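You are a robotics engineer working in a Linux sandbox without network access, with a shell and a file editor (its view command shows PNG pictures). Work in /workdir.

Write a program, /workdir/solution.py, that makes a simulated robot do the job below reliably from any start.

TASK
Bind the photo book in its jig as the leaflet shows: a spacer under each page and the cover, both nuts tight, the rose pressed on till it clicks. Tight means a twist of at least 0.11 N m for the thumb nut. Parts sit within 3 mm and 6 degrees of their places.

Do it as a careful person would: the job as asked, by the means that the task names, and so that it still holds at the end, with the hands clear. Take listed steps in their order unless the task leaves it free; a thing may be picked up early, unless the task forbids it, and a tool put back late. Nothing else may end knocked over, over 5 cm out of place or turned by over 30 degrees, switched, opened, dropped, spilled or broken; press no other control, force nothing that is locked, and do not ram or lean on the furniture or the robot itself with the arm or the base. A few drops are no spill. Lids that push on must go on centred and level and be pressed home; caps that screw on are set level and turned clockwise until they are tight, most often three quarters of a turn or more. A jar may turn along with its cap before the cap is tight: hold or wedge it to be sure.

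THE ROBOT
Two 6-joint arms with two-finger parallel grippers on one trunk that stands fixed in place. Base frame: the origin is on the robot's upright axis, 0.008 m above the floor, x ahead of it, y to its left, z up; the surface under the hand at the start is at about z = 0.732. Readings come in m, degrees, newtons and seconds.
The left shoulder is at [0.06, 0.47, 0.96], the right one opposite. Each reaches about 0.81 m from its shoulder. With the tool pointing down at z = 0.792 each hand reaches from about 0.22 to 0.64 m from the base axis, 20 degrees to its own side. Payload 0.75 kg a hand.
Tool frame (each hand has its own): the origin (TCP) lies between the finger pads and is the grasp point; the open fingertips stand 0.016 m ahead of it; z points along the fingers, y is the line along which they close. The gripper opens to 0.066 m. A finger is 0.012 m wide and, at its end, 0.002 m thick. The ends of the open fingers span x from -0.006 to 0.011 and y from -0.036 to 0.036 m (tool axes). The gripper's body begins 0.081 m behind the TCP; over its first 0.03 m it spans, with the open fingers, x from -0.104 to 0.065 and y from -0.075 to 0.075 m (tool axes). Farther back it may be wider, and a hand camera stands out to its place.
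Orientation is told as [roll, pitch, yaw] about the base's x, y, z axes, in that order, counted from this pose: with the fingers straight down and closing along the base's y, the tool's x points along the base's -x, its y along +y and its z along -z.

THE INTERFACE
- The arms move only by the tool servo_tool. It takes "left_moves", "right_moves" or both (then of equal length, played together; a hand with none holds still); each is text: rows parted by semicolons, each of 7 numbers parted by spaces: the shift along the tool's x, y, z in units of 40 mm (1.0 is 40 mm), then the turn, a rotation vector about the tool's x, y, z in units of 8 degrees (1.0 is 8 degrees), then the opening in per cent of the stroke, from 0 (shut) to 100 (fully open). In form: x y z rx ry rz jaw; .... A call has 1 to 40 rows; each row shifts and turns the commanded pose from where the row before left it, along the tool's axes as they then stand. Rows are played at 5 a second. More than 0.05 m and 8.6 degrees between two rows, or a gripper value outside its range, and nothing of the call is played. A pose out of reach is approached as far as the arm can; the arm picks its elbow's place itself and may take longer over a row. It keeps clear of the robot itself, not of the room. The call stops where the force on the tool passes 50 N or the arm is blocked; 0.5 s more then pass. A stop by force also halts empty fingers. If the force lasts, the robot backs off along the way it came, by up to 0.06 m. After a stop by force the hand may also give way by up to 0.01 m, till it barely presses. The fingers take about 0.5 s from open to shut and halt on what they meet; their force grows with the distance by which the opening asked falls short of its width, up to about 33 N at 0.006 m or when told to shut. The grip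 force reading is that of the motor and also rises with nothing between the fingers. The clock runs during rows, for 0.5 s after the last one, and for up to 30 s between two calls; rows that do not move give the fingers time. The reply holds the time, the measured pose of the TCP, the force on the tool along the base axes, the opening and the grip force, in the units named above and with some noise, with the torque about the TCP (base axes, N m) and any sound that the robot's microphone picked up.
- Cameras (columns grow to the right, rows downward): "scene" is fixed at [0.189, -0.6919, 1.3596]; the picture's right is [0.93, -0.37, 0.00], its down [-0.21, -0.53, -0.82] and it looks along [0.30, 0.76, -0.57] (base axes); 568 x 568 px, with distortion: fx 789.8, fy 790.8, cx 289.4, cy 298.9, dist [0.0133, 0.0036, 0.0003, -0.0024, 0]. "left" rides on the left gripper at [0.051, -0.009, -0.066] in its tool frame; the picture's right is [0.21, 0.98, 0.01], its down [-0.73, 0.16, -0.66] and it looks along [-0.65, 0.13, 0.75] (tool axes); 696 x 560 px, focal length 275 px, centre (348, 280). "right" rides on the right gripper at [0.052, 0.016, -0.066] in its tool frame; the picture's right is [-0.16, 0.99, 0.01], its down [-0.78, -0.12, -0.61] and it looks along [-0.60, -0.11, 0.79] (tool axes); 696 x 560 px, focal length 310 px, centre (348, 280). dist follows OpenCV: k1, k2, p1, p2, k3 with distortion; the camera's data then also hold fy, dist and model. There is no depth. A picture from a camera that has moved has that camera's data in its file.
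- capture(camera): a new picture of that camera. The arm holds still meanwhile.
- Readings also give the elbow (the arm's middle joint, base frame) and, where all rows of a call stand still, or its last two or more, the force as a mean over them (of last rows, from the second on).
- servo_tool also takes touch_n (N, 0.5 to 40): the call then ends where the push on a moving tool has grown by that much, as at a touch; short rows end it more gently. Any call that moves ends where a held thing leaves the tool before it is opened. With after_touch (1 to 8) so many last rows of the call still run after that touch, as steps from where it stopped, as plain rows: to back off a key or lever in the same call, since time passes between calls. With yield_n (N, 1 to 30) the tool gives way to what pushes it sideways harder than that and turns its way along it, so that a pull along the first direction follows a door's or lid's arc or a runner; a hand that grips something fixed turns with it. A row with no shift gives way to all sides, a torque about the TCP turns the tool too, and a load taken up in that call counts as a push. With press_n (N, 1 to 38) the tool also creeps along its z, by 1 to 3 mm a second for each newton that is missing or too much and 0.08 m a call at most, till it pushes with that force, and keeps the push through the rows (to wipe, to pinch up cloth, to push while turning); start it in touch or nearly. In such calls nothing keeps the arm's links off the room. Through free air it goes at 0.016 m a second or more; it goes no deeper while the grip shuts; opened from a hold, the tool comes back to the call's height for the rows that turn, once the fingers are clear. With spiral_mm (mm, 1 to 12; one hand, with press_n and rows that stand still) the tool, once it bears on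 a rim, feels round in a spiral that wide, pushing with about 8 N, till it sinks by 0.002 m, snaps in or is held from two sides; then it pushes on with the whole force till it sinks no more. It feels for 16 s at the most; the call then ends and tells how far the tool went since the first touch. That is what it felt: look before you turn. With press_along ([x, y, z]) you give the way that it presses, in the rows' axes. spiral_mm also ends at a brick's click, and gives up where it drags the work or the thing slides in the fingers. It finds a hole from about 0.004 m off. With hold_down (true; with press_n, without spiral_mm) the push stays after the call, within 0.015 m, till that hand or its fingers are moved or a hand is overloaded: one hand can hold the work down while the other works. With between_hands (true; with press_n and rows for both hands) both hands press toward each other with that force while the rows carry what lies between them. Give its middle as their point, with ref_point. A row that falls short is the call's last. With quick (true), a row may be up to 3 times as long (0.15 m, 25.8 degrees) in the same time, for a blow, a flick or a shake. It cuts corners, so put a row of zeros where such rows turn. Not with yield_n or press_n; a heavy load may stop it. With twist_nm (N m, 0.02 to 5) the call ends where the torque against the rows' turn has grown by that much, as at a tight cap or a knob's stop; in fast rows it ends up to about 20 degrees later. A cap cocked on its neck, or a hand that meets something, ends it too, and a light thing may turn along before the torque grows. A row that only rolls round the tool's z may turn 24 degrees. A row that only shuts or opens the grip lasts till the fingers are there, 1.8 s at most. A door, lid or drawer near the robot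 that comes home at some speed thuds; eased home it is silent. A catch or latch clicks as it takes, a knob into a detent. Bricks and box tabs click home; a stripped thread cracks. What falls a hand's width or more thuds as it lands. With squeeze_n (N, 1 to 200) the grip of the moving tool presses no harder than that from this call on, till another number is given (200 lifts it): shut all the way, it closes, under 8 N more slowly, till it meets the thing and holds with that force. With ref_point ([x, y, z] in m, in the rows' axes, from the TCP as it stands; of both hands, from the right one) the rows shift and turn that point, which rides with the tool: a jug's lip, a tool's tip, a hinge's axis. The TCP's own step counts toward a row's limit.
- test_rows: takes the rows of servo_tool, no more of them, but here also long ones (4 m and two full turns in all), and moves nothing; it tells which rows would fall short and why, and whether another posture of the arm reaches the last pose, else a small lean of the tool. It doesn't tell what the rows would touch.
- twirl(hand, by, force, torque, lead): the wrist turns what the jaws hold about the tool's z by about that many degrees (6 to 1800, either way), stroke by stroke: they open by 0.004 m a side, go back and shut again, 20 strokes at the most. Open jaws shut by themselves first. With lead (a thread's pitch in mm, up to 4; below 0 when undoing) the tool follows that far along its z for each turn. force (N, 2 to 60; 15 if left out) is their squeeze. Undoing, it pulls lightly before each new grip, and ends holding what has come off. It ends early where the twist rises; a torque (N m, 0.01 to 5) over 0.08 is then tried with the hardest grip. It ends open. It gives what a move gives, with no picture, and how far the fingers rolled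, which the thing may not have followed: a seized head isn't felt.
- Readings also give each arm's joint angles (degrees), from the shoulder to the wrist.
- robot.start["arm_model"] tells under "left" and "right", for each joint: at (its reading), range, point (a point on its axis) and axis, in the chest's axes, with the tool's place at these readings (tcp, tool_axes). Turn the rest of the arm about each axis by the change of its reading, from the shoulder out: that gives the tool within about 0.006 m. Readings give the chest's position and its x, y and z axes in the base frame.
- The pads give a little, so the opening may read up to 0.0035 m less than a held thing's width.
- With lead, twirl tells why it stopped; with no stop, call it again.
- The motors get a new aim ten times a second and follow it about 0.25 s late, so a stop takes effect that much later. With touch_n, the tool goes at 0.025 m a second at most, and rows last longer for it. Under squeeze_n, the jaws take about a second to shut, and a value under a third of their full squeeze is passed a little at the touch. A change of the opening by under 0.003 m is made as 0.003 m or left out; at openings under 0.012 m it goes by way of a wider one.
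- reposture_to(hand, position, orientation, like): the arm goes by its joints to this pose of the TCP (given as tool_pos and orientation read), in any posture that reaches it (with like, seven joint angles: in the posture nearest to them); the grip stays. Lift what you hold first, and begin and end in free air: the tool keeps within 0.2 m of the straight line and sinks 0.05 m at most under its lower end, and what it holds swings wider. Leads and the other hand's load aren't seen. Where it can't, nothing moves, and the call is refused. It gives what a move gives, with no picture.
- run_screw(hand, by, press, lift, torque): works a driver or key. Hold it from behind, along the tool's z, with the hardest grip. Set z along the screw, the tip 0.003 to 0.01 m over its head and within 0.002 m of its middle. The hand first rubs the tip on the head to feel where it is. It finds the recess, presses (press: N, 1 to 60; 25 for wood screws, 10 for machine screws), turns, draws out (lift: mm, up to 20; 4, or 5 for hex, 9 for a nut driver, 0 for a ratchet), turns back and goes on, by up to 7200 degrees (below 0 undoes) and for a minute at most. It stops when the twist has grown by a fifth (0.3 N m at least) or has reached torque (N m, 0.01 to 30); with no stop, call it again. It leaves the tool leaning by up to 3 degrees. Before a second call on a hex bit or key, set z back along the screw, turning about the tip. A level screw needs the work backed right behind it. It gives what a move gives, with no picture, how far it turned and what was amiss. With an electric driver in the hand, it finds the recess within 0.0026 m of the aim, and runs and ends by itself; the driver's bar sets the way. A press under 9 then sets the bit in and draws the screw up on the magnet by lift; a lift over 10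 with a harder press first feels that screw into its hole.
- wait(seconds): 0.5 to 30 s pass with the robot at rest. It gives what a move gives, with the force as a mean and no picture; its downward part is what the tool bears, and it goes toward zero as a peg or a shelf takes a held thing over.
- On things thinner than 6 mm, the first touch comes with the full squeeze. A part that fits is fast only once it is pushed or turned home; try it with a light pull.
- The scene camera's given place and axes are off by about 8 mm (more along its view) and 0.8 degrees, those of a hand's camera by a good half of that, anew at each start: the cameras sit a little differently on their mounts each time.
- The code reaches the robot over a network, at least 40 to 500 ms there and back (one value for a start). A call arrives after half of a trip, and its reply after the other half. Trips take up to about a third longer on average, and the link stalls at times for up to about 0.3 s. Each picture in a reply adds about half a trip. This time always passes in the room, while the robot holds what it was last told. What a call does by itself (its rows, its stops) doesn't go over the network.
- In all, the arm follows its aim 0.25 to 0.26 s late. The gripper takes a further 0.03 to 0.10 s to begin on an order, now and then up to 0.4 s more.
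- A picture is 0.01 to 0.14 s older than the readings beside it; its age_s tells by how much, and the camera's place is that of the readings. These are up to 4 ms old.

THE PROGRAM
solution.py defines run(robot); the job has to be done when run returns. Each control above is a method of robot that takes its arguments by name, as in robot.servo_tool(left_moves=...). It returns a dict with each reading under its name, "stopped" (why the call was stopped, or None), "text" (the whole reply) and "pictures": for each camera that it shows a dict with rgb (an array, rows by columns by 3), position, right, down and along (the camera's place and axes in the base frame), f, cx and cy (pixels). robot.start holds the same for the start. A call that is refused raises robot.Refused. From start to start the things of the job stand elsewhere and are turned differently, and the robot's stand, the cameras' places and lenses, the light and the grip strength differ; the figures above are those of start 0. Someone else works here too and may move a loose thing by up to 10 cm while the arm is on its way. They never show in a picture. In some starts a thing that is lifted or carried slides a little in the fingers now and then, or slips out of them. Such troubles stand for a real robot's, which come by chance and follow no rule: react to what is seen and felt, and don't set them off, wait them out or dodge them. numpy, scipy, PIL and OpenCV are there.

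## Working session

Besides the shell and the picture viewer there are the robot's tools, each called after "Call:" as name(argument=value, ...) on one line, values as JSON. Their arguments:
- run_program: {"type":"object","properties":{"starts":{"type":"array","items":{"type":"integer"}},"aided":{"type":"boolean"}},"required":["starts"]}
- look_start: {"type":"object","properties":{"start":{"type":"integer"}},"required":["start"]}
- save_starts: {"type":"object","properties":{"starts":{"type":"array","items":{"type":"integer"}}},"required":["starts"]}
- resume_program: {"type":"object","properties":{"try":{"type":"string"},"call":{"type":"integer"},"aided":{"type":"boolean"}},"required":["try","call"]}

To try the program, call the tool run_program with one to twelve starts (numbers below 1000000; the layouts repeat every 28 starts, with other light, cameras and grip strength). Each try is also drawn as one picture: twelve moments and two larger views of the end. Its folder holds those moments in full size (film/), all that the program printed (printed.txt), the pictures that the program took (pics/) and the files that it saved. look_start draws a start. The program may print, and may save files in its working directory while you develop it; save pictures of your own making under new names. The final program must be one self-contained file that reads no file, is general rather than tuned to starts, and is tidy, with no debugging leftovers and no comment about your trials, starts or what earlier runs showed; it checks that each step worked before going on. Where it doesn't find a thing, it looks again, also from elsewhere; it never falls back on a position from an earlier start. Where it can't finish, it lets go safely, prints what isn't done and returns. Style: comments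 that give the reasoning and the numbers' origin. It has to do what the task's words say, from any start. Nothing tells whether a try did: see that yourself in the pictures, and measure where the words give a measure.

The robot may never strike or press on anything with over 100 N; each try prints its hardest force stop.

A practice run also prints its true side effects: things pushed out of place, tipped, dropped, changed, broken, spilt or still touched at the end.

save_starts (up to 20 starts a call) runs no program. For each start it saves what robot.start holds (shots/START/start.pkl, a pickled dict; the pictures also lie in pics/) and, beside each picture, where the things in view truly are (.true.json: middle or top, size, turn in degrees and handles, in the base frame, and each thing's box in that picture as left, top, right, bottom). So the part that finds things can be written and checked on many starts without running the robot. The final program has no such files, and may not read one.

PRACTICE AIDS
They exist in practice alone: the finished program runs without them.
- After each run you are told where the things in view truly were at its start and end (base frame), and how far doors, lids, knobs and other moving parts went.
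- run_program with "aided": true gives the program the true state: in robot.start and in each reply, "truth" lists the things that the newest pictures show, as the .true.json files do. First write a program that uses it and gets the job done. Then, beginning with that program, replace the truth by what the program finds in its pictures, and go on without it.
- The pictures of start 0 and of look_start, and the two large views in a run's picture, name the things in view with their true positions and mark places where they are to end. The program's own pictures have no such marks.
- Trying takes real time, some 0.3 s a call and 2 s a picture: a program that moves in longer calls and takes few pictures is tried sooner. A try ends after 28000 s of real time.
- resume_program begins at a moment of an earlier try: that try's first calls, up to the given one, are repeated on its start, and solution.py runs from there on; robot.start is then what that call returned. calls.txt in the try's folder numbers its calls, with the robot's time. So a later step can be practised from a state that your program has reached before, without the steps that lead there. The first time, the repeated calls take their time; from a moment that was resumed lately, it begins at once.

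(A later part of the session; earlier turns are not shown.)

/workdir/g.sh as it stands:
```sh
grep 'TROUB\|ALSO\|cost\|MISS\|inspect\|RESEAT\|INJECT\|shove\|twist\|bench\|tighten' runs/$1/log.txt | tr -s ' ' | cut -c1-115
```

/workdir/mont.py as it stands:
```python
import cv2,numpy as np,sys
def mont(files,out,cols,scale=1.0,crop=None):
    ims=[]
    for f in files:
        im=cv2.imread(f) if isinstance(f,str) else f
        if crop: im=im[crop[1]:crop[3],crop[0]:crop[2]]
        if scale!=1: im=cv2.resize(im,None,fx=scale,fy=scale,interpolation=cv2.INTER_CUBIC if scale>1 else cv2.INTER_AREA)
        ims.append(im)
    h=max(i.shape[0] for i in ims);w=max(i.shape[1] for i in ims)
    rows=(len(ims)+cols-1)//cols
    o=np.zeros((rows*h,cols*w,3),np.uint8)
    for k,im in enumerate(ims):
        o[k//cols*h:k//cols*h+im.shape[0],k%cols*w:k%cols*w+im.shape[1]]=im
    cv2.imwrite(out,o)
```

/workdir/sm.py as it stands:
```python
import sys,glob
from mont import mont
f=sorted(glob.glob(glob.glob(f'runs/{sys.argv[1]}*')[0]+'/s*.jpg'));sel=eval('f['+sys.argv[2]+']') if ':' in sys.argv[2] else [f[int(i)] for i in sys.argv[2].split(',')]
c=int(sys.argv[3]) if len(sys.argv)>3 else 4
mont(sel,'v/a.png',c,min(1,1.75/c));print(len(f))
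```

Call:
run_program(starts=[138,137,128,115,116,120,124,125,121,132,139,134])

```text
start 138: the program ran to its end; ended at 2826 s after 1662 calls; force stops 0; side effects: none; picture: runs/040_start138/film.png
truly, at the start (base frame, m): spacer strip middle [0.406, 0.096, 0.747], turned 0.0 degrees; book page middle [0.581, 0.24, 0.749], turned -79.0 degrees; spacer strip middle [0.431, 0.043, 0.747], turned 0.0 degrees; book page middle [0.491, 0.22, 0.749], turned -68.0 degrees; spacer strip middle [0.403, 0.028, 0.747], turned -1.0 degrees; book page middle [0.402, 0.2, 0.749], turned -66.0 degrees; spacer strip middle [0.409, -0.041, 0.747], turned -16.0 degrees; book page middle [0.509, -0.15, 0.748], turned 110.0 degrees; spacer strip middle [0.418, -0.084, 0.747], turned 1.0 degrees; book cover middle [0.416, -0.193, 0.749], turned 110.0 degrees; thumb nut middle [0.676, 0.16, 0.741], turned 30.0 degrees; thumb nut middle [0.629, -0.048, 0.741], turned -3.0 degrees; rose button middle [0.619, -0.232, 0.743], turned 5.0 degrees; board rest middle [0.401, -0.002, 0.74], turned -4.0 degrees; board rest middle [0.493, 0.224, 0.74], turned -78.0 degrees; board rest middle [0.47, -0.175, 0.74], turned -57.0 degrees
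truly, at the end (base frame, m): book page middle [0.578, 0.036, 0.745], turned -84.0 degrees; book page middle [0.578, 0.036, 0.752], turned -84.0 degrees; book page middle [0.578, 0.037, 0.759], turned -84.0 degrees; book page middle [0.577, 0.037, 0.766], turned -85.0 degrees; book cover middle [0.577, 0.037, 0.773], turned -84.0 degrees; thumb nut middle [0.601, 0.003, 0.778], turned -162.0 degrees; thumb nut middle [0.594, 0.073, 0.778], turned -159.0 degrees; rose button middle [0.57, 0.036, 0.78], turned 89.0 degrees; shop counter middle [0.392, 0.46, 0.751], turned -132.0 degrees; pink mailer left front ear middle [0.383, -0.453, 0.737], turned to -0.0 degrees (shut 90.0, open 0.0); dress form middle [0.394, 0.402, 0.751], turned -53.0 degrees; pink mailer front wall middle [0.422, -0.541, 0.737], turned to 0.0 degrees (shut 90.0, open 0.0); pink mailer left wall top middle [0.435, -0.378, 0.737], turned to -0.0 degrees (shut 90.0, open 0.0); pink mailer left outer wall middle [0.449, -0.409, 0.737], turned to -0.0 degrees (shut 90.0, open 0.0); pink mailer left inner wall middle [0.421, -0.348, 0.737], turned to -0.0 degrees (shut 90.0, open 0.0); chimney middle [0.471, 0.458, 0.751], turned -99.0 degrees
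truly, parts that move: pink mailer left inner wall turns from 90 (shut) to 0 (open) degrees: -0 at the start, -0 to -0 on the way, -0 at the end; pink mailer left back ear turns from 90 (shut) to 0 (open) degrees: 0 at the start, 0 to 0 on the way, 0 at the end; pink mailer left wall top turns from 90 (shut) to 0 (open) degrees: -0 at the start, -0 to -0 on the way, -0 at the end; pink mailer left front ear turns from 90 (shut) to 0 (open) degrees: -0 at the start, -0 to -0 on the way, -0 at the end; pink mailer left lid wing turns from 90 (shut) to 0 (open) degrees: 0 at the start, 0 to 0 on the way, 0 at the end; pink mailer front wall turns from 90 (shut) to 0 (open) degrees: 0 at the start, 0 to 0 on the way, 0 at the end; pink mailer left outer wall turns from 90 (shut) to 0 (open) degrees: -0 at the start, -0 to -0 on the way, -0 at the end
Looking again, since the left arm stopped short: stopped in row 12 (left hand): the held thing left the tool; the commanded pose is now the measured one.
The book is bound, the rose has clicked, and both nuts are tight.

start 137: the program ran to its end; ended at 3170 s after 2136 calls; force stops 0; side effects: none; picture: runs/040_start137/film.png
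truly, at the start (base frame, m): spacer strip middle [0.395, 0.051, 0.749], turned 13.0 degrees; book page middle [0.607, 0.188, 0.76], turned -102.0 degrees; spacer strip middle [0.408, -0.003, 0.759], turned 3.0 degrees; book page middle [0.539, -0.262, 0.76], turned -113.0 degrees; spacer strip middle [0.404, -0.022, 0.759], turned 6.0 degrees; book page middle [0.442, 0.181, 0.76], turned -89.0 degrees; spacer strip middle [0.424, -0.075, 0.756], turned 13.0 degrees; book page middle [0.445, -0.234, 0.76], turned 39.0 degrees; spacer strip middle [0.433, -0.117, 0.754], turned 13.0 degrees; book cover middle [0.522, 0.184, 0.761], turned 91.0 degrees; thumb nut middle [0.35, -0.206, 0.753], turned -19.0 degrees; thumb nut middle [0.65, -0.163, 0.753], turned -180.0 degrees; rose button middle [0.535, -0.118, 0.755], turned 0.0 degrees; board rest middle [0.382, -0.067, 0.752], turned -21.0 degrees; board rest middle [0.495, -0.247, 0.752], turned -107.0 degrees; pink mailer left inner wall middle [0.437, -0.402, 0.749], turned to -0.0 degrees (shut 90.0, open 0.0)
truly, at the end (base frame, m): spacer strip middle [0.578, -0.029, 0.766], turned 91.0 degrees; book page middle [0.559, -0.028, 0.757], turned -89.0 degrees; spacer strip middle [0.579, -0.028, 0.779], turned 91.0 degrees; book page middle [0.558, -0.029, 0.764], turned -89.0 degrees; spacer strip middle [0.578, -0.029, 0.772], turned 91.0 degrees; book page middle [0.559, -0.029, 0.771], turned -89.0 degrees; spacer strip middle [0.578, -0.028, 0.752], turned 91.0 degrees; book page middle [0.559, -0.028, 0.778], turned -89.0 degrees; spacer strip middle [0.578, -0.029, 0.759], turned 91.0 degrees; book cover middle [0.558, -0.028, 0.785], turned -90.0 degrees; thumb nut middle [0.578, -0.063, 0.79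], turned -2.0 degrees; thumb nut middle [0.578, 0.007, 0.79], turned 16.0 degrees; rose button middle [0.55, -0.029, 0.792], turned 30.0 degrees; pink mailer left front ear middle [0.381, -0.498, 0.749], turned to -0.0 degrees (shut 90.0, open 0.0); chimney middle [0.455, 0.407, 0.762], turned -125.0 degrees; pink mailer left inner wall middle [0.437, -0.402, 0.749], turned to -0.0 degrees (shut 90.0, open 0.0)
truly, parts that move: pink mailer left inner wall turns from 90 (shut) to 0 (open) degrees: -0 at the start, -0 to -0 on the way, -0 at the end; pink mailer left front ear turns from 90 (shut) to 0 (open) degrees: -0 at the start, -0 to -0 on the way, -0 at the end
Looking again, since the fingers did not get down beside the part.
Looking again, since the fingers did not get down beside the part.
Looking again, since the part did not go on.
Looking again, since the part is no longer where it was.
The book is bound, the rose has clicked, and both nuts are tight.

start 128: the program ran to its end; ended at 1658 s after 1076 calls; force stops 1, the hardest at 50 N; side effects: flip back tipped; flip back was pushed out of place; picture: runs/040_start128/film.png
truly, at the start (base frame, m): spacer strip middle [0.372, 0.101, 0.751], turned -1.0 degrees; book page middle [0.476, -0.188, 0.752], turned -56.0 degrees; spacer strip middle [0.374, 0.019, 0.751], turned -15.0 degrees; book page middle [0.366, 0.217, 0.753], turned 78.0 degrees; spacer strip middle [0.363, -0.016, 0.751], turned 5.0 degrees; book page middle [0.396, -0.23, 0.752], turned -36.0 degrees; spacer strip middle [0.39, -0.046, 0.751], turned 18.0 degrees; book page middle [0.551, 0.212, 0.753], turned 87.0 degrees; spacer strip middle [0.376, -0.114, 0.741], turned -1.0 degrees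; book cover middle [0.452, 0.215, 0.754], turned 90.0 degrees; thumb nut middle [0.618, 0.038, 0.745], turned 130.0 degrees; thumb nut middle [0.594, -0.004, 0.745], turned 51.0 degrees; rose button middle [0.48, -0.072, 0.747], turned 87.0 degrees; board rest middle [0.457, 0.218, 0.744], turned -91.0 degrees; dress form middle [0.355, 0.348, 0.755], turned -126.0 degrees; rose pot middle [0.465, 0.375, 0.754], turned -58.0 degrees
truly, at the end (base frame, m): spacer strip middle [0.243, 0.231, 0.746], turned 88.0 degrees; book page middle [0.248, 0.231, 0.766], turned -92.0 degrees; spacer strip middle [0.252, 0.231, 0.747], turned -93.0 degrees; book page middle [0.257, 0.231, 0.767], turned -94.0 degrees; spacer strip middle [0.267, 0.231, 0.747], turned -95.0 degrees; book page middle [0.265, 0.23, 0.767], turned -95.0 degrees; spacer strip middle [0.26, 0.231, 0.747], turned -95.0 degrees; book page middle [0.273, 0.23, 0.768], turned -96.0 degrees; spacer strip middle [0.275, 0.231, 0.748], turned -96.0 degrees; book cover middle [0.281, 0.23, 0.768], turned -96.0 degrees; thumb nut middle [0.547, -0.007, 0.745], turned 111.0 degrees; thumb nut middle [0.283, 0.195, 0.748], turned -90.0 degrees; rose button middle [0.48, -0.072, 0.747], turned 87.0 degrees; shop counter middle [0.335, 0.4, 0.755], turned -49.0 degrees; dress form middle [0.355, 0.348, 0.755], turned -126.0 degrees; pink mailer left front ear middle [0.401, -0.417, 0.74], turned to -0.0 degrees (shut 90.0, open 0.0)
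truly, parts that move: pink mailer left inner wall turns from 90 (shut) to 0 (open) degrees: -0 at the start, -0 to -0 on the way, -0 at the end; pink mailer left outer wall turns from 90 (shut) to 0 (open) degrees: -0 at the start, -0 to -0 on the way, -0 at the end; pink mailer left wall top turns from 90 (shut) to 0 (open) degrees: -0 at the start, -0 to -0 on the way, -0 at the end; pink mailer left front ear turns from 90 (shut) to 0 (open) degrees: -0 at the start, -0 to -0 on the way, -0 at the end
Looking again, since the part did not go on.
Looking again, since a pose is out of the left arm's reach.
Also, the part is no longer where it was.
Looking again, since the left arm stopped short: stopped in row 2 (left hand): the force on the tool passed its limit at 50 N (the readings are from after the stop); the commanded pose is now the measured one.
Looking again, since the part is no longer where it was.
Looking again, since no hand can take the nut part as it seems to lie.
Looking again, since no hand can take the nut part as it seems to lie.
Looking again, since no hand can take the nut part as it seems to lie.
Looking again, since no hand can take the nut part as it seems to lie.
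Not done: nut, nut, rose (7 tries at it failed).

start 115: the program ran to its end; ended at 2229 s after 1163 calls; force stops 0; side effects: none; picture: runs/040_start115/film.png
truly, at the start (base frame, m): spacer strip middle [0.303, 0.149, 0.744], turned -5.0 degrees; book page middle [0.499, 0.214, 0.747], turned -105.0 degrees; spacer strip middle [0.301, 0.107, 0.744], turned -13.0 degrees; book page middle [0.312, -0.163, 0.746], turned 88.0 degrees; spacer strip middle [0.292, 0.022, 0.744], turned -18.0 degrees; book page middle [0.399, -0.171, 0.746], turned -87.0 degrees; spacer strip middle [0.279, -0.013, 0.743], turned -9.0 degrees; book page middle [0.583, 0.2, 0.747], turned -105.0 degrees; spacer strip middle [0.271, -0.062, 0.74], turned -9.0 degrees; book cover middle [0.402, 0.234, 0.747], turned 75.0 degrees; thumb nut middle [0.494, -0.202, 0.739], turned -74.0 degrees; thumb nut middle [0.502, -0.097, 0.739], turned 133.0 degrees; rose button middle [0.424, 0.119, 0.741], turned 120.0 degrees; board rest middle [0.36, -0.167, 0.737], turned -97.0 degrees; board rest middle [0.317, 0.054, 0.738], turned 0.0 degrees; book back board middle [0.456, 0.013, 0.756], turned -92.0 degrees
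truly, at the end (base frame, m): book page middle [0.456, 0.014, 0.743], turned -92.0 degrees; book page middle [0.456, 0.014, 0.75], turned -92.0 degrees; book page middle [0.456, 0.014, 0.757], turned -92.0 degrees; book page middle [0.456, 0.014, 0.764], turned -92.0 degrees; book cover middle [0.456, 0.014, 0.771], turned -91.0 degrees; thumb nut middle [0.477, 0.049, 0.776], turned -80.0 degrees; thumb nut middle [0.475, -0.023, 0.776], turned 51.0 degrees; rose button middle [0.448, 0.014, 0.779], turned -136.0 degrees; shop counter middle [0.333, 0.386, 0.748], turned -77.0 degrees; pink mailer middle [0.323, -0.471, 0.734], turned -93.0 degrees; pink mailer front wall middle [0.244, -0.467, 0.734], turned to 0.0 degrees (shut 90.0, open 0.0); chimney middle [0.416, 0.439, 0.749], turned -101.0 degrees; pink mailer left outer wall middle [0.328, -0.363, 0.734], turned to -0.0 degrees (shut 90.0, open 0.0); pink mailer left front ear middle [0.25, -0.371, 0.734], turned to -0.0 degrees (shut 90.0, open 0.0); rose pot middle [0.423, 0.383, 0.747], turned -77.0 degrees; pink mailer back wall middle [0.402, -0.476, 0.734], turned to -0.0 degrees (shut 90.0, open 0.0)
truly, parts that move: pink mailer left inner wall turns from 90 (shut) to 0 (open) degrees: -0 at the start, -0 to -0 on the way, -0 at the end; pink mailer front wall turns from 90 (shut) to 0 (open) degrees: 0 at the start, 0 to 0 on the way, 0 at the end; pink mailer left outer wall turns from 90 (shut) to 0 (open) degrees: -0 at the start, -0 to -0 on the way, -0 at the end; pink mailer left wall top turns from 90 (shut) to 0 (open) degrees: -0 at the start, -0 to -0 on the way, -0 at the end; pink mailer left back ear turns from 90 (shut) to 0 (open) degrees: 0 at the start, 0 to 0 on the way, 0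 at the end; pink mailer left front ear turns from 90 (shut) to 0 (open) degrees: -0 at the start, -0 to -0 on the way, -0 at the end; pink mailer back wall turns from 90 (shut) to 0 (open) degrees: -0 at the start, -0 to -0 on the way, -0 at the end
Looking again, since the book does not lie as it did.
The book is bound, the rose has clicked, and both nuts are tight.

start 116: the program ran to its end; ended at 1849 s after 892 calls; force stops 0; side effects: none; picture: runs/040_start116/film.png
truly, at the start (base frame, m): spacer strip middle [0.308, 0.045, 0.745], turned 1.0 degrees; book page middle [0.523, 0.164, 0.746], turned -97.0 degrees; spacer strip middle [0.322, 0.013, 0.745], turned 10.0 degrees; book page middle [0.323, -0.237, 0.747], turned -89.0 degrees; spacer strip middle [0.308, -0.063, 0.745], turned -2.0 degrees; book page middle [0.427, 0.182, 0.746], turned 83.0 degrees; spacer strip middle [0.313, -0.102, 0.745], turned 2.0 degrees; book page middle [0.338, 0.197, 0.746], turned -110.0 degrees; spacer strip middle [0.311, -0.144, 0.745], turned 21.0 degrees; book cover middle [0.423, -0.217, 0.747], turned 83.0 degrees; thumb nut middle [0.24, -0.212, 0.739], turned -65.0 degrees; thumb nut middle [0.502, -0.09, 0.739], turned 144.0 degrees; rose button middle [0.553, -0.118, 0.741], turned -178.0 degrees; board rest middle [0.31, -0.042, 0.738], turned 1.0 degrees; board rest middle [0.372, -0.222, 0.738], turned -75.0 degrees; lace reel middle [0.46, -0.388, 0.741], turned 65.0 degrees
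truly, at the end (base frame, m): spacer strip middle [0.456, -0.029, 0.751], turned 92.0 degrees; book page middle [0.436, -0.031, 0.743], turned -88.0 degrees; spacer strip middle [0.456, -0.029, 0.764], turned 93.0 degrees; book page middle [0.436, -0.03, 0.75], turned -88.0 degrees; spacer strip middle [0.456, -0.029, 0.758], turned -88.0 degrees; book page middle [0.436, -0.03, 0.756], turned -88.0 degrees; spacer strip middle [0.456, -0.03, 0.744], turned -88.0 degrees; book page middle [0.437, -0.03, 0.763], turned -87.0 degrees; spacer strip middle [0.456, -0.029, 0.738], turned -87.0 degrees; book cover middle [0.437, -0.029, 0.77], turned -87.0 degrees; thumb nut middle [0.455, 0.006, 0.775], turned -156.0 degrees; thumb nut middle [0.457, -0.064, 0.775], turned -112.0 degrees; rose button middle [0.429, -0.03, 0.777], turned -92.0 degrees; shop counter middle [0.277, 0.362, 0.748], turned -70.0 degrees; pink mailer left wall top middle [0.312, -0.447, 0.734], turned to -0.0 degrees (shut 90.0, open 0.0); pink mailer left inner wall middle [0.302, -0.416, 0.734], turned to -0.0 degrees (shut 90.0, open 0.0)
truly, parts that move: pink mailer left wall top turns from 90 (shut) to 0 (open) degrees: -0 at the start, -0 to -0 on the way, -0 at the end; pink mailer left inner wall turns from 90 (shut) to 0 (open) degrees: -0 at the start, -0 to -0 on the way, -0 at the end; pink mailer left outer wall turns from 90 (shut) to 0 (open) degrees: -0 at the start, -0 to -0 on the way, -0 at the end
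Looking again, since the part is no longer where it was.
The book is bound, the rose has clicked, and both nuts are tight.

start 120: the program ran to its end; ended at 2194 s after 1396 calls; force stops 0; side effects: none; picture: runs/040_start120/film.png
truly, at the start (base frame, m): spacer strip middle [0.366, 0.087, 0.749], turned 14.0 degrees; book page middle [0.542, 0.183, 0.751], turned -104.0 degrees; spacer strip middle [0.391, 0.042, 0.749], turned 12.0 degrees; book page middle [0.46, -0.232, 0.752], turned 108.0 degrees; spacer strip middle [0.386, 0.02, 0.749], turned 10.0 degrees; book page middle [0.536, -0.206, 0.752], turned 109.0 degrees; spacer strip middle [0.404, -0.04, 0.749], turned 19.0 degrees; book page middle [0.372, 0.19, 0.751], turned -83.0 degrees; spacer strip middle [0.411, -0.093, 0.749], turned 14.0 degrees; book cover middle [0.463, 0.193, 0.751], turned -105.0 degrees; thumb nut middle [0.593, -0.067, 0.744], turned 102.0 degrees; thumb nut middle [0.561, 0.101, 0.744], turned 85.0 degrees; rose button middle [0.312, -0.071, 0.745], turned -142.0 degrees; board rest middle [0.457, 0.191, 0.743], turned -92.0 degrees; board rest middle [0.391, -0.016, 0.743], turned 0.0 degrees; dress form middle [0.411, 0.321, 0.755], turned -103.0 degrees
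truly, at the end (base frame, m): book page middle [0.533, 0.005, 0.748], turned -88.0 degrees; book page middle [0.534, 0.005, 0.754], turned -88.0 degrees; book page middle [0.534, 0.005, 0.761], turned -87.0 degrees; book page middle [0.534, 0.005, 0.767], turned -88.0 degrees; book cover middle [0.534, 0.005, 0.774], turned -88.0 degrees; thumb nut middle [0.554, -0.028, 0.779], turned -162.0 degrees; rose button middle [0.526, 0.005, 0.781], turned 71.0 degrees; pink mailer left front ear middle [0.35, -0.414, 0.739], turned to -0.0 degrees (shut 90.0, open 0.0); pink mailer front wall middle [0.344, -0.511, 0.739], turned to 0.0 degrees (shut 90.0, open 0.0); pink mailer left outer wall middle [0.429, -0.406, 0.739], turned to -0.0 degrees (shut 90.0, open 0.0); pink mailer middle [0.423, -0.515, 0.739], turned -93.0 degrees; pink mailer left wall top middle [0.431, -0.372, 0.739], turned to -0.0 degrees (shut 90.0, open 0.0); pink mailer right front ear middle [0.34, -0.607, 0.739], turned to -0.0 degrees (shut 90.0, open 0.0); pink mailer left inner wall middle [0.432, -0.339, 0.739], turned to -0.0 degrees (shut 90.0, open 0.0); pink mailer left back ear middle [0.506, -0.423, 0.739], turned to 0.0 degrees (shut 90.0, open 0.0); pink mailer right outer wall middle [0.418, -0.624, 0.739], turned to -0.0 degrees (shut 90.0, open 0.0)
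truly, parts that move: pink mailer left inner wall turns from 90 (shut) to 0 (open) degrees: -0 at the start, -0 to -0 on the way, -0 at the end; pink mailer left front ear turns from 90 (shut) to 0 (open) degrees: -0 at the start, -0 to -0 on the way, -0 at the end; pink mailer left outer wall turns from 90 (shut) to 0 (open) degrees: -0 at the start, -0 to -0 on the way, -0 at the end; pink mailer left wall top turns from 90 (shut) to 0 (open) degrees: -0 at the start, -0 to -0 on the way, -0 at the end; pink mailer front wall turns from 90 (shut) to 0 (open) degrees: 0 at the start, 0 to 0 on the way, 0 at the end; pink mailer right front ear turns from 90 (shut) to 0 (open) degrees: -0 at the start, -0 to -0 on the way, -0 at the end; pink mailer left back ear turns from 90 (shut) to 0 (open) degrees: 0 at the start, 0 to 0 on the way, 0 at the end; pink mailer right outer wall turns from 90 (shut) to 0 (open) degrees: -0 at the start, -0 to -0 on the way, -0 at the end
The book is bound, the rose has clicked, and both nuts are tight.

start 124: the program ran to its end; ended at 2253 s after 1274 calls; force stops 0; side effects: none; picture: runs/040_start124/film.png
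truly, at the start (base frame, m): spacer strip middle [0.388, 0.135, 0.758], turned -15.0 degrees; book page middle [0.458, -0.137, 0.761], turned 92.0 degrees; spacer strip middle [0.372, 0.105, 0.759], turned -18.0 degrees; book page middle [0.511, 0.238, 0.761], turned 102.0 degrees; spacer strip middle [0.361, 0.073, 0.759], turned -10.0 degrees; book page middle [0.363, -0.14, 0.761], turned -99.0 degrees; spacer strip middle [0.362, 0.023, 0.759], turned -11.0 degrees; book page middle [0.418, 0.226, 0.761], turned -65.0 degrees; spacer strip middle [0.349, -0.018, 0.759], turned -8.0 degrees; book cover middle [0.592, 0.25, 0.762], turned -85.0 degrees; thumb nut middle [0.535, -0.072, 0.753], turned 70.0 degrees; thumb nut middle [0.587, -0.051, 0.753], turned 23.0 degrees; rose button middle [0.562, -0.143, 0.755], turned 85.0 degrees; board rest middle [0.514, 0.239, 0.752], turned -85.0 degrees; board rest middle [0.348, 0.061, 0.752], turned -9.0 degrees; rose pot middle [0.456, 0.418, 0.763], turned -46.0 degrees
truly, at the end (base frame, m): spacer strip middle [0.529, 0.049, 0.765], turned -89.0 degrees; book page middle [0.51, 0.048, 0.757], turned -89.0 degrees; book page middle [0.51, 0.048, 0.764], turned -89.0 degrees; spacer strip middle [0.529, 0.049, 0.758], turned -89.0 degrees; book page middle [0.51, 0.049, 0.77], turned -89.0 degrees; book page middle [0.51, 0.048, 0.777], turned -88.0 degrees; spacer strip middle [0.529, 0.049, 0.778], turned -88.0 degrees; book cover middle [0.51, 0.048, 0.784], turned -88.0 degrees; thumb nut middle [0.53, 0.014, 0.789], turned -166.0 degrees; thumb nut middle [0.529, 0.083, 0.789], turned 150.0 degrees; rose button middle [0.503, 0.048, 0.791], turned 147.0 degrees; dress form middle [0.356, 0.418,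 0.763], turned -65.0 degrees; pink mailer front wall middle [0.326, -0.453, 0.749], turned to 0.0 degrees (shut 90.0, open 0.0); shop counter middle [0.401, 0.44, 0.763], turned -75.0 degrees; pink mailer right front ear middle [0.318, -0.549, 0.749], turned to -0.0 degrees (shut 90.0, open 0.0); pink mailer left front ear middle [0.337, -0.358, 0.749], turned to -0.0 degrees (shut 90.0, open 0.0)
truly, parts that move: pink mailer left inner wall turns from 90 (shut) to 0 (open) degrees: -0 at the start, -0 to -0 on the way, -0 at the end; pink mailer left wall top turns from 90 (shut) to 0 (open) degrees: -0 at the start, -0 to -0 on the way, -0 at the end; pink mailer left outer wall turns from 90 (shut) to 0 (open) degrees: -0 at the start, -0 to -0 on the way, -0 at the end; pink mailer left front ear turns from 90 (shut) to 0 (open) degrees: -0 at the start, -0 to -0 on the way, -0 at the end; pink mailer left lid wing turns from 90 (shut) to 0 (open) degrees: 0 at the start, 0 to 0 on the way, 0 at the end; pink mailer front wall turns from 90 (shut) to 0 (open) degrees: 0 at the start, 0 to 0 on the way, 0 at the end; pink mailer right front ear turns from 90 (shut) to 0 (open) degrees: -0 at the start, -0 to -0 on the way, -0 at the end
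Looking again, since the part is no longer where it was.
The book is bound, the rose has clicked, and both nuts are tight.

start 125: the program ran to its end; ended at 1219 s after 496 calls; force stops 4, the hardest at 50 N; side effects: none; picture: runs/040_start125/film.png
truly, at the start (base frame, m): spacer strip middle [0.264, 0.041, 0.752], turned -10.0 degrees; book page middle [0.222, 0.186, 0.752], turned -99.0 degrees; spacer strip middle [0.265, -0.011, 0.752], turned 9.0 degrees; book page middle [0.3, 0.174, 0.752], turned 84.0 degrees; spacer strip middle [0.262, -0.057, 0.752], turned -16.0 degrees; book page middle [0.296, -0.274, 0.753], turned 115.0 degrees; spacer strip middle [0.252, -0.093, 0.75], turned 0.0 degrees; book page middle [0.384, -0.248, 0.753], turned 95.0 degrees; spacer strip middle [0.253, -0.144, 0.747], turned -1.0 degrees; book cover middle [0.389, 0.157, 0.753], turned 67.0 degrees; thumb nut middle [0.513, 0.003, 0.745], turned -11.0 degrees; thumb nut middle [0.524, -0.131, 0.745], turned 80.0 degrees; rose button middle [0.348, -0.111, 0.747], turned -11.0 degrees; board rest middle [0.283, -0.027, 0.744], turned 1.0 degrees; book back board middle [0.413, -0.047, 0.762], turned -87.0 degrees; board rest middle [0.342, -0.26, 0.744], turned -80.0 degrees
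truly, at the end (base frame, m): spacer strip middle [0.264, 0.041, 0.752], turned -10.0 degrees; book page middle [0.412, -0.047, 0.749], turned -86.0 degrees; spacer strip middle [0.265, -0.011, 0.752], turned 9.0 degrees; book page middle [0.503, 0.025, 0.765], turned 29.0 degrees; book page middle [0.296, -0.274, 0.753], turned 115.0 degrees; spacer strip middle [0.252, -0.093, 0.75], turned 0.0 degrees; book page middle [0.384, -0.248, 0.753], turned 95.0 degrees; spacer strip middle [0.253, -0.144, 0.747], turned -1.0 degrees; book cover middle [0.536, 0.047, 0.751], turned 60.0 degrees; thumb nut middle [0.536, -0.021, 0.745], turned -33.0 degrees; thumb nut middle [0.524, -0.131, 0.745], turned 80.0 degrees; rose button middle [0.348, -0.111, 0.747], turned -11.0 degrees; chimney middle [0.334, 0.391, 0.754], turned -59.0 degrees; shop counter middle [0.257, 0.377, 0.756], turned -64.0 degrees; pink mailer left front ear middle [0.262, -0.415, 0.74], turned to -0.0 degrees (shut 90.0, open 0.0); pink mailer left outer wall middle [0.341, -0.417, 0.74], turned to -0.0 degrees (shut 90.0, open 0.0)
truly, parts that move: pink mailer left inner wall turns from 90 (shut) to 0 (open) degrees: -0 at the start, -0 to -0 on the way, -0 at the end; pink mailer left front ear turns from 90 (shut) to 0 (open) degrees: -0 at the start, -0 to -0 on the way, -0 at the end; pink mailer left outer wall turns from 90 (shut) to 0 (open) degrees: -0 at the start, -0 to -0 on the way, -0 at the end
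Looking again, since the pink part does not sit in its place.
Looking again, since the left arm stopped short: stopped in row 10 (left hand): the force on the tool passed its limit at 50 N (the readings are from after the stop); the commanded pose is now the measured one.
Looking again, since the left arm stopped short: stopped in row 3 (left hand): the force on the tool passed its limit at 50 N (the readings are from after the stop); the commanded pose is now the measured one.
Looking again, since the left arm stopped short: stopped in row 8 (left hand): the force on the tool passed its limit at 50 N (the readings are from after the stop); the commanded pose is now the measured one.
Looking again, since the fingers did not get down beside the part.
Looking again, since the left arm stopped short: stopped in row 6 (left hand): the force on the tool passed its limit at 50 N (the readings are from after the stop); the commanded pose is now the measured one.
Looking again, since no pink part is to be seen.
Not done: pink, spacer, blue, spacer, yellow, spacer, green, spacer, cover, nut, nut, rose (7 tries at it failed).

start 121: the program ran to its end; ended at 1985 s after 1134 calls; force stops 0; side effects: none; picture: runs/040_start121/film.png
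truly, at the start (base frame, m): spacer strip middle [0.347, 0.021, 0.756], turned 16.0 degrees; book page middle [0.458, -0.22, 0.757], turned -82.0 degrees; spacer strip middle [0.349, -0.032, 0.756], turned 10.0 degrees; book page middle [0.376, -0.243, 0.757], turned 103.0 degrees; spacer strip middle [0.34, -0.052, 0.756], turned 10.0 degrees; book page middle [0.411, 0.118, 0.757], turned 83.0 degrees; spacer strip middle [0.353, -0.085, 0.756], turned 11.0 degrees; book page middle [0.486, 0.122, 0.757], turned -95.0 degrees; spacer strip middle [0.357, -0.147, 0.756], turned 7.0 degrees; book cover middle [0.331, 0.12, 0.757], turned 90.0 degrees; thumb nut middle [0.586, -0.205, 0.75], turned 38.0 degrees; thumb nut middle [0.551, -0.071, 0.75], turned -53.0 degrees; rose button middle [0.6, -0.15, 0.752], turned 53.0 degrees; board rest middle [0.407, 0.117, 0.748], turned -88.0 degrees; board rest middle [0.346, -0.059, 0.749], turned 7.0 degrees; book back board middle [0.485, -0.041, 0.767], turned -84.0 degrees
truly, at the end (base frame, m): spacer strip middle [0.504, -0.039, 0.762], turned 97.0 degrees; book page middle [0.485, -0.041, 0.754], turned -84.0 degrees; spacer strip middle [0.504, -0.039, 0.769], turned 97.0 degrees; book page middle [0.485, -0.042, 0.761], turned -83.0 degrees; book page middle [0.485, -0.041, 0.768], turned -83.0 degrees; spacer strip middle [0.505, -0.039, 0.748], turned -84.0 degrees; book page middle [0.485, -0.041, 0.775], turned -84.0 degrees; spacer strip middle [0.504, -0.039, 0.755], turned -83.0 degrees; book cover middle [0.485, -0.041, 0.782], turned -83.0 degrees; thumb nut middle [0.508, -0.075, 0.787], turned 90.0 degrees; thumb nut middle [0.501, -0.004, 0.787], turned -157.0 degrees; pink mailer left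 inner wall middle [0.324, -0.425, 0.745], turned to -0.0 degrees (shut 90.0, open 0.0); pink mailer left wall top middle [0.336, -0.455, 0.745], turned to -0.0 degrees (shut 90.0, open 0.0); pink mailer left outer wall middle [0.348, -0.487, 0.745], turned to -0.0 degrees (shut 90.0, open 0.0); pink mailer left front ear middle [0.28, -0.527, 0.745], turned to -0.0 degrees (shut 90.0, open 0.0); shop base middle [0.367, 0.538, 0.751], turned -78.0 degrees
truly, parts that move: pink mailer left wall top turns from 90 (shut) to 0 (open) degrees: -0 at the start, -0 to -0 on the way, -0 at the end; pink mailer left inner wall turns from 90 (shut) to 0 (open) degrees: -0 at the start, -0 to -0 on the way, -0 at the end; pink mailer left outer wall turns from 90 (shut) to 0 (open) degrees: -0 at the start, -0 to -0 on the way, -0 at the end; pink mailer left front ear turns from 90 (shut) to 0 (open) degrees: -0 at the start, -0 to -0 on the way, -0 at the end
The book is bound, the rose has clicked, and both nuts are tight.

start 132: the program ran to its end; ended at 2058 s after 1120 calls; force stops 0; side effects: none; picture: runs/040_start132/film.png
truly, at the start (base frame, m): spacer strip middle [0.322, 0.091, 0.754], turned 3.0 degrees; book page middle [0.393, 0.184, 0.755], turned -95.0 degrees; spacer strip middle [0.304, 0.024, 0.754], turned 8.0 degrees; book page middle [0.575, 0.182, 0.755], turned -88.0 degrees; spacer strip middle [0.305, -0.017, 0.754], turned -13.0 degrees; book page middle [0.333, -0.195, 0.756], turned 85.0 degrees; spacer strip middle [0.297, -0.061, 0.754], turned -11.0 degrees; book page middle [0.482, 0.187, 0.755], turned 73.0 degrees; spacer strip middle [0.282, -0.084, 0.754], turned -20.0 degrees; book cover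 middle [0.251, -0.202, 0.757], turned -95.0 degrees; thumb nut middle [0.527, 0.021, 0.748], turned 173.0 degrees; thumb nut middle [0.524, -0.097, 0.748], turned 123.0 degrees; rose button middle [0.489, -0.133, 0.75], turned -69.0 degrees; board rest middle [0.292, -0.198, 0.748], turned -84.0 degrees; lace reel middle [0.47, -0.287, 0.752], turned 129.0 degrees; pink mailer left inner wall middle [0.301, -0.318, 0.744], turned to -0.0 degrees (shut 90.0, open 0.0)
truly, at the end (base frame, m): spacer strip middle [0.48, -0.032, 0.774], turned 87.0 degrees; book page middle [0.461, -0.031, 0.752], turned -93.0 degrees; spacer strip middle [0.479, -0.032, 0.767], turned -94.0 degrees; book page middle [0.461, -0.031, 0.759], turned -93.0 degrees; spacer strip middle [0.48, -0.033, 0.76], turned -93.0 degrees; book page middle [0.461, -0.031, 0.766], turned -93.0 degrees; book page middle [0.461, -0.031, 0.772], turned -93.0 degrees; spacer strip middle [0.48, -0.033, 0.754], turned -93.0 degrees; book cover middle [0.461, -0.031, 0.779], turned -94.0 degrees; thumb nut middle [0.482, 0.002, 0.784], turned 108.0 degrees; thumb nut middle [0.477, -0.067, 0.784], turned -159.0 degrees; rose button middle [0.454, -0.031, 0.786], turned -167.0 degrees; shop counter middle [0.347, 0.439, 0.758], turned -70.0 degrees; pink mailer middle [0.274, -0.491, 0.744], turned -99.0 degrees; pink mailer left outer wall middle [0.29, -0.384, 0.744], turned to -0.0 degrees (shut 90.0, open 0.0); pink mailer back wall middle [0.352, -0.504, 0.744], turned to -0.0 degrees (shut 90.0, open 0.0)
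truly, parts that move: pink mailer left inner wall turns from 90 (shut) to 0 (open) degrees: -0 at the start, -0 to -0 on the way, -0 at the end; pink mailer left outer wall turns from 90 (shut) to 0 (open) degrees: -0 at the start, -0 to -0 on the way, -0 at the end; pink mailer back wall turns from 90 (shut) to 0 (open) degrees: -0 at the start, -0 to -0 on the way, -0 at the end; pink mailer left wall top turns from 90 (shut) to 0 (open) degrees: -0 at the start, -0 to -0 on the way, -0 at the end
The book is bound, the rose has clicked, and both nuts are tight.

start 139: the program ran to its end; ended at 1847 s after 1165 calls; force stops 0; side effects: none; picture: runs/040_start139/film.png
truly, at the start (base frame, m): spacer strip middle [0.342, 0.103, 0.753], turned -22.0 degrees; book page middle [0.338, -0.198, 0.755], turned -94.0 degrees; spacer strip middle [0.337, 0.065, 0.753], turned 1.0 degrees; book page middle [0.32, 0.207, 0.754], turned 82.0 degrees; spacer strip middle [0.332, 0.043, 0.753], turned 2.0 degrees; book page middle [0.401, 0.204, 0.754], turned 72.0 degrees; spacer strip middle [0.331, -0.03, 0.753], turned -1.0 degrees; book page middle [0.48, 0.186, 0.754], turned 72.0 degrees; spacer strip middle [0.318, -0.081, 0.753], turned -19.0 degrees; book cover middle [0.422, -0.193, 0.755], turned -75.0 degrees; thumb nut middle [0.548, -0.164, 0.746], turned 164.0 degrees; thumb nut middle [0.568, -0.108, 0.746], turned 118.0 degrees; rose button middle [0.412, -0.1, 0.748], turned -100.0 degrees; board rest middle [0.4, 0.201, 0.746], turned -97.0 degrees; shop counter middle [0.421, 0.353, 0.757], turned -90.0 degrees; board rest middle [0.326, 0.021, 0.746], turned -6.0 degrees
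truly, at the end (base frame, m): spacer strip middle [0.522, -0.007, 0.759], turned 88.0 degrees; book page middle [0.503, -0.007, 0.751], turned -91.0 degrees; spacer strip middle [0.522, -0.007, 0.765], turned 88.0 degrees; book page middle [0.503, -0.006, 0.757], turned -92.0 degrees; spacer strip middle [0.522, -0.007, 0.772], turned 88.0 degrees; book page middle [0.503, -0.007, 0.764], turned -92.0 degrees; book page middle [0.503, -0.006, 0.77], turned -92.0 degrees; spacer strip middle [0.521, -0.007, 0.745], turned -91.0 degrees; book cover middle [0.503, -0.007, 0.777], turned -92.0 degrees; thumb nut middle [0.52, -0.042, 0.782], turned 157.0 degrees; thumb nut middle [0.522, 0.027, 0.782], turned 67.0 degrees; rose button middle [0.495, -0.007, 0.784], turned 115.0 degrees; pink mailer front wall middle [0.31, -0.455, 0.742], turned to 0.0 degrees (shut 90.0, open 0.0); dress form middle [0.347, 0.385, 0.758], turned -109.0 degrees; pink mailer middle [0.389, -0.462, 0.742], turned -95.0 degrees; pink mailer left front ear middle [0.32, -0.359, 0.742], turned to -0.0 degrees (shut 90.0, open 0.0)
truly, parts that move: pink mailer left inner wall turns from 90 (shut) to 0 (open) degrees: -0 at the start, -0 to -0 on the way, -0 at the end; pink mailer left wall top turns from 90 (shut) to 0 (open) degrees: -0 at the start, -0 to -0 on the way, -0 at the end; pink mailer front wall turns from 90 (shut) to 0 (open) degrees: 0 at the start, 0 to 0 on the way, 0 at the end; pink mailer left front ear turns from 90 (shut) to 0 (open) degrees: -0 at the start, -0 to -0 on the way, -0 at the end
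The book is bound, the rose has clicked, and both nuts are tight.

start 134: the program ran to its end; ended at 1539 s after 950 calls; force stops 0; side effects: none; picture: runs/040_start134/film.png
truly, at the start (base frame, m): spacer strip middle [0.32, 0.127, 0.755], turned 2.0 degrees; book page middle [0.422, 0.253, 0.756], turned 96.0 degrees; spacer strip middle [0.322, 0.085, 0.755], turned -10.0 degrees; book page middle [0.351, 0.241, 0.756], turned 101.0 degrees; spacer strip middle [0.317, -0.002, 0.755], turned -11.0 degrees; book page middle [0.558, -0.102, 0.756], turned -113.0 degrees; spacer strip middle [0.326, -0.027, 0.755], turned -3.0 degrees; book page middle [0.512, 0.266, 0.756], turned -79.0 degrees; spacer strip middle [0.322, -0.054, 0.755], turned -10.0 degrees; book cover middle [0.463, -0.095, 0.757], turned 102.0 degrees; thumb nut middle [0.574, 0.034, 0.749], turned -82.0 degrees; thumb nut middle [0.428, 0.154, 0.749], turned 105.0 degrees; rose button middle [0.396, 0.138, 0.751], turned -152.0 degrees; board rest middle [0.319, 0.05, 0.748], turned -4.0 degrees; book back board middle [0.47, 0.046, 0.765], turned -84.0 degrees; board rest middle [0.517, -0.093, 0.748], turned -106.0 degrees
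truly, at the end (base frame, m): book page middle [0.469, 0.047, 0.759], turned -84.0 degrees; book page middle [0.469, 0.047, 0.766], turned -84.0 degrees; book page middle [0.469, 0.047, 0.772], turned -84.0 degrees; book cover middle [0.469, 0.047, 0.779], turned -84.0 degrees; thumb nut middle [0.484, 0.082, 0.784], turned -64.0 degrees; thumb nut middle [0.491, 0.016, 0.784], turned -41.0 degrees; rose button middle [0.462, 0.047, 0.786], turned -66.0 degrees; shop counter middle [0.315, 0.427, 0.76], turned -58.0 degrees; chimney middle [0.363, 0.477, 0.761], turned -106.0 degrees; dress form middle [0.269, 0.367, 0.761], turned -34.0 degrees; rose pot middle [0.391, 0.402, 0.759], turned -64.0 degrees; pink mailer left front ear middle [0.333, -0.418, 0.745], turned to -0.0 degrees (shut 90.0, open 0.0); pink mailer front wall middle [0.362, -0.51, 0.745], turned to 0.0 degrees (shut 90.0, open 0.0); rose pot middle [0.441, 0.453, 0.759], turned -68.0 degrees; shop base middle [0.303, 0.588, 0.75], turned -138.0 degrees; pink mailer left outer wall middle [0.403, -0.382, 0.745], turned to -0.0 degrees (shut 90.0, open 0.0)
truly, parts that move: pink mailer left inner wall turns from 90 (shut) to 0 (open) degrees: -0 at the start, -0 to -0 on the way, -0 at the end; pink mailer left outer wall turns from 90 (shut) to 0 (open) degrees: -0 at the start, -0 to -0 on the way, -0 at the end; pink mailer left wall top turns from 90 (shut) to 0 (open) degrees: -0 at the start, -0 to -0 on the way, -0 at the end; pink mailer left front ear turns from 90 (shut) to 0 (open) degrees: -0 at the start, -0 to -0 on the way, -0 at the end; pink mailer front wall turns from 90 (shut) to 0 (open) degrees: 0 at the start, 0 to 0 on the way, 0 at the end
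Looking again, since the fingers did not get down beside the part.
The book is bound, the rose has clicked, and both nuts are tight.
```

```bash
cd /workdir; ./g.sh 040_start125; echo; ./g.sh 040_start128 | tail -50
```

```text
 0 bench [413.88 -42.16 742.28] -86.2 scale 0.968 13
 0 spacer right cost 0.0 [263.44 -54.44 753.44] tilt 20 u -14 t 150.1
 14 shove pink left cost 51.8 False [220.26 188.1 752.38] [24.7 -3.84 0. ]
 22 shove pink left cost 71.5 False [220.4 187.58 752.15] [24.71 -3.77 0. ]
 30 shove pink left cost 95.2 False [221.06 187.21 752.27] [24.72 -3.72 0. ]
 38 shove pink left cost 118.6 False [221.12 187.14 752.34] [24.73 -3.66 0. ]
 46 shove pink left cost 142.3 False [220.91 186.46 752.34] [24.77 -3.41 0. ]
 54 shove pink left cost 165.3 False [220.12 186.29 752.11] [24.77 -3.38 0. ]
 54 TROUBLE mount the pink part does not sit in its place
 62 shove pink left cost 187.3 False [206.88 167.51 742.47] [22.98 -9.85 0. ]
 62 TROUBLE mount the left arm stopped short: stopped in row 10 (left hand): the force on the tool passed its limit
 70 shove pink left cost 210.5 False [205.31 172.74 741.92] [23.13 -9.48 0. ]
 70 TROUBLE mount the left arm stopped short: stopped in row 3 (left hand): the force on the tool passed its limit 
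 78 shove pink left cost 233.8 False [206.43 175.22 741.8 ] [23.33 -8.98 0. ]
 78 TROUBLE mount the left arm stopped short: stopped in row 8 (left hand): the force on the tool passed its limit 
 86 shove pink left cost 257.5 False [207.15 175.37 742.41] [23.36 -8.91 0. ]
 90 pink left cost 90.9 [227.45 172.94 742.27] tilt 25 u -16 t 890.0
 93 TROUBLE mount the fingers did not get down beside the part
 93 pink left cost 97.2 [226.91 173. 741.75] tilt 25 u -16 t 925.2
 96 TROUBLE mount the left arm stopped short: stopped in row 6 (left hand): the force on the tool passed its limit 
 96 pink left cost 83.5 [230.1 168.05 742.07] tilt 25 u -16 t 958.1
110 inspect [-0.18 -0.06 6.52 -0.17 0.71 0.62] q0.69 seat [-0.83 -0.28 6.69 -0.17 0.71 0.61]
110 RESEAT cost 2000.0
110 TROUBLE mount no pink part is to be seen

 35 MISSED [0.43 0.49]
 39 blue left cost 0.1 [356.86 222.86 750.36] tilt 20 u -24 t 410.6
 47 MISSED [-0.11 -0.14]
 54 MISSED [1.01 0.3 ]
 58 MISSED [2.02 2.43]
 65 MISSED [-0.05 -0.58]
 71 spacer left cost 3.2 [384.34 -39.69 753.46] tilt 25 u -26 t 555.8
 79 yellow right cost 7.2 [ 392.65 -224.14 754.86] tilt 35 u 48 t 291.5
 89 spacer left cost 4.5 [356.75 -8.55 752.3 ] tilt 35 u 1 t 630.6
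 98 green left cost 1.1 [542.34 220.48 750.85] tilt 20 u -15 t 751.8
106 MISSED [-0.11 0.82]
113 MISSED [-0.07 -0.64]
117 MISSED [-0.08 0.48]
124 MISSED [-0.7 -0.9]
128 MISSED [-0.29 0.36]
135 MISSED [-0.06 0.33]
139 MISSED [-1.37 -1.02]
146 MISSED [-0.32 -0.65]
150 MISSED [-0.17 0.22]
152 TROUBLE mount the part did not go on
153 green left cost 0.9 [540.21 219.96 751.66] tilt 20 u -15 t 984.4
161 MISSED [-0.51 -0.62]
168 MISSED [-0.11 -0.19]
172 MISSED [-0.93 -0.84]
179 MISSED [-0.31 -0.23]
183 MISSED [-0.41 0.18]
192 spacer right cost 15.2 STOP [ 371.21 -109.09 744.6 ] tilt 25 u 45 t 685.6
197 spacer left cost 0.4 [440.23 81.1 743.19] tilt 25 u 26 t 1134.2
203 MISSED [-0.17 -0.52]
209 cover left cost 0.1 [442.72 221.99 750.42] tilt 20 u -24 t 1262.0
217 MISSED [-0.33 0.57]
226 nut left cost 8.2 [280.12 200.03 751.7 ] tilt 30 u 7 t 1348.7
234 MISSED [-0.3]
238 TROUBLE mount a pose is out of the left arm's reach
239 ALSO the part is no longer where it was
243 nut left cost 16.3 [611.09 46.97 751.7 ] tilt 30 u -5 t 1449.0
248 inspect [-14.33 20.48 -24.18 -12.44 0.14 7.72] q0.14 seat [-14.06 12.93 -23.59 -12.44 0.14 7.68]
250 TROUBLE mount the left arm stopped short: stopped in row 2 (left hand): the force on the tool passed its limit 
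250 nut left cost 20.6 [609.67 38.36 751.7 ] tilt 40 u -4 t 1497.2
255 inspect [ 0.61 0.34 -1.36 0.57 0.11 -0.31] q0.09 seat [ 0.4 0.56 -1.58 0.57 0.11 -0.34]
262 MISSED [0.02]
271 TROUBLE mount the part is no longer where it was
275 inspect [-0.35 -0.06 0.21 0.44 -0.24 -0.44] q0.10 seat [-0.36 0.07 -0.01 0.44 -0.24 -0.48]
275 TROUBLE mount no hand can take the nut part as it seems to lie
279 inspect [-15.85 18.28 -20.73 -12.02 -5.01 4.8 ] q0.14 seat [-12.7 11.1 -20.06 -12.02 -5.01 4.77]
279 TROUBLE mount no hand can take the nut part as it seems to lie
283 inspect [-0.06 -0.09 -0.54 -0.6 -2.41 0.1 ] q0.09 seat [ 1.24 -0.58 -0.72 -0.6 -2.41 0.07]
283 TROUBLE mount no hand can take the nut part as it seems to lie
287 inspect [ 0.2 0.32 0.52 -0.72 1.31 -0.52] q0.09 seat [-0.74 -0.24 0.31 -0.72 1.31 -0.56]
287 TROUBLE mount no hand can take the nut part as it seems to lie
```

```bash
cd /workdir && awk '$1>=225 && $1<=241' runs/040_start128/log.txt | cut -c1-130; python sm.py 040_start128 231,232,233,234,235,236,237,238 4
```

```text
225     book [0. 0. 0. 0. 0. 0.] q0.00
226 SAVED at10 call 918 t 1348.7
226 nut left cost 8.2  [280.12 200.03 751.7 ] tilt 30 u 7 t 1348.7
226       bow [-138.56   80.      0.  ] 0.0
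226     book [-0.03 -0.56 -0.5  -0.07  0.   -0.05] q0.96
226     posts [ 0.57  0.45 -0.3 ] q0.83 0.75
227     see nut [-0.58 -0.36 -0.03  0.05 -0.01 -0.  ] z9.19 q0.98
228     see nut [ 0.18  0.1  -0.64 -0.04  0.03  0.  ] z8.57 q0.98
229       home 1 [-0.24  0.11  0.22  0.04 -0.27  0.13]
229       home 1 [-0.75  0.62 -0.35  0.1  -0.18  0.17]
229     shut op 16.7 gf 31.4 F [-6.9, 6.1, 5.3] M [0.15, 0.06, -0.09]
229     hold [-0.02 -0.4  -1.41  0.1   0.15 -0.  ] q0.90 op16.7
230     hold [-0.06  0.02 -0.25  0.01  0.1  -0.  ] q0.92 op16.7
231     book [ 0.25  0.96  0.08 -0.    0.    0.16] q0.56
232       home 6 [ 0.09  0.15  0.74  0.21  0.48 -0.01]
232       in [ 0.65  0.14 -0.39  0.12  0.31 -0.05]
232       in [0.12 1.19 1.32 0.45 0.57 0.11]
232       in [0.21 0.47 3.38 0.29 0.43 0.05]
232       in [ 0.73  0.28 -1.9   0.07  0.22 -0.08]
232       in [ 0.26  0.95 -2.14  0.2   0.47  0.15]
232       in [-0.31  1.05  0.78  0.37  0.62  0.04]
232     hold [-0.15  0.06 -0.4  -0.07 -0.21 -0.  ] q0.97 op16.5
233     book [-1.79  1.35  0.18 -0.    0.01  0.37] q0.44
234     MISSED [-0.3]
234     hold [-0.   -0.   -0.05 -0.01 -0.12 -0.  ] q0.97 op16.5
235     book [-1.79  1.15  0.08 -0.    0.    0.07] q0.34
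236     hold [ -0.72   0.24  -1.63  -9.08 -25.22  -9.67] q0.93 op16.3
237     book [ 0.68 -1.28  0.03 -0.    0.    0.96] q0.37
238   TROUBLE mount a pose is out of the left arm's reach
238       home 0 [-2.09 -0.01  1.39  0.35  0.19  0.51]
238       lower [-0.27 -0.29 -0.2  -0.28 -0.32  0.41]
238     see nut [ -8.55  -0.71  -5.92   6.83 -10.19  20.09] z3.18 q0.50
239   ALSO the part is no longer where it was
287
```

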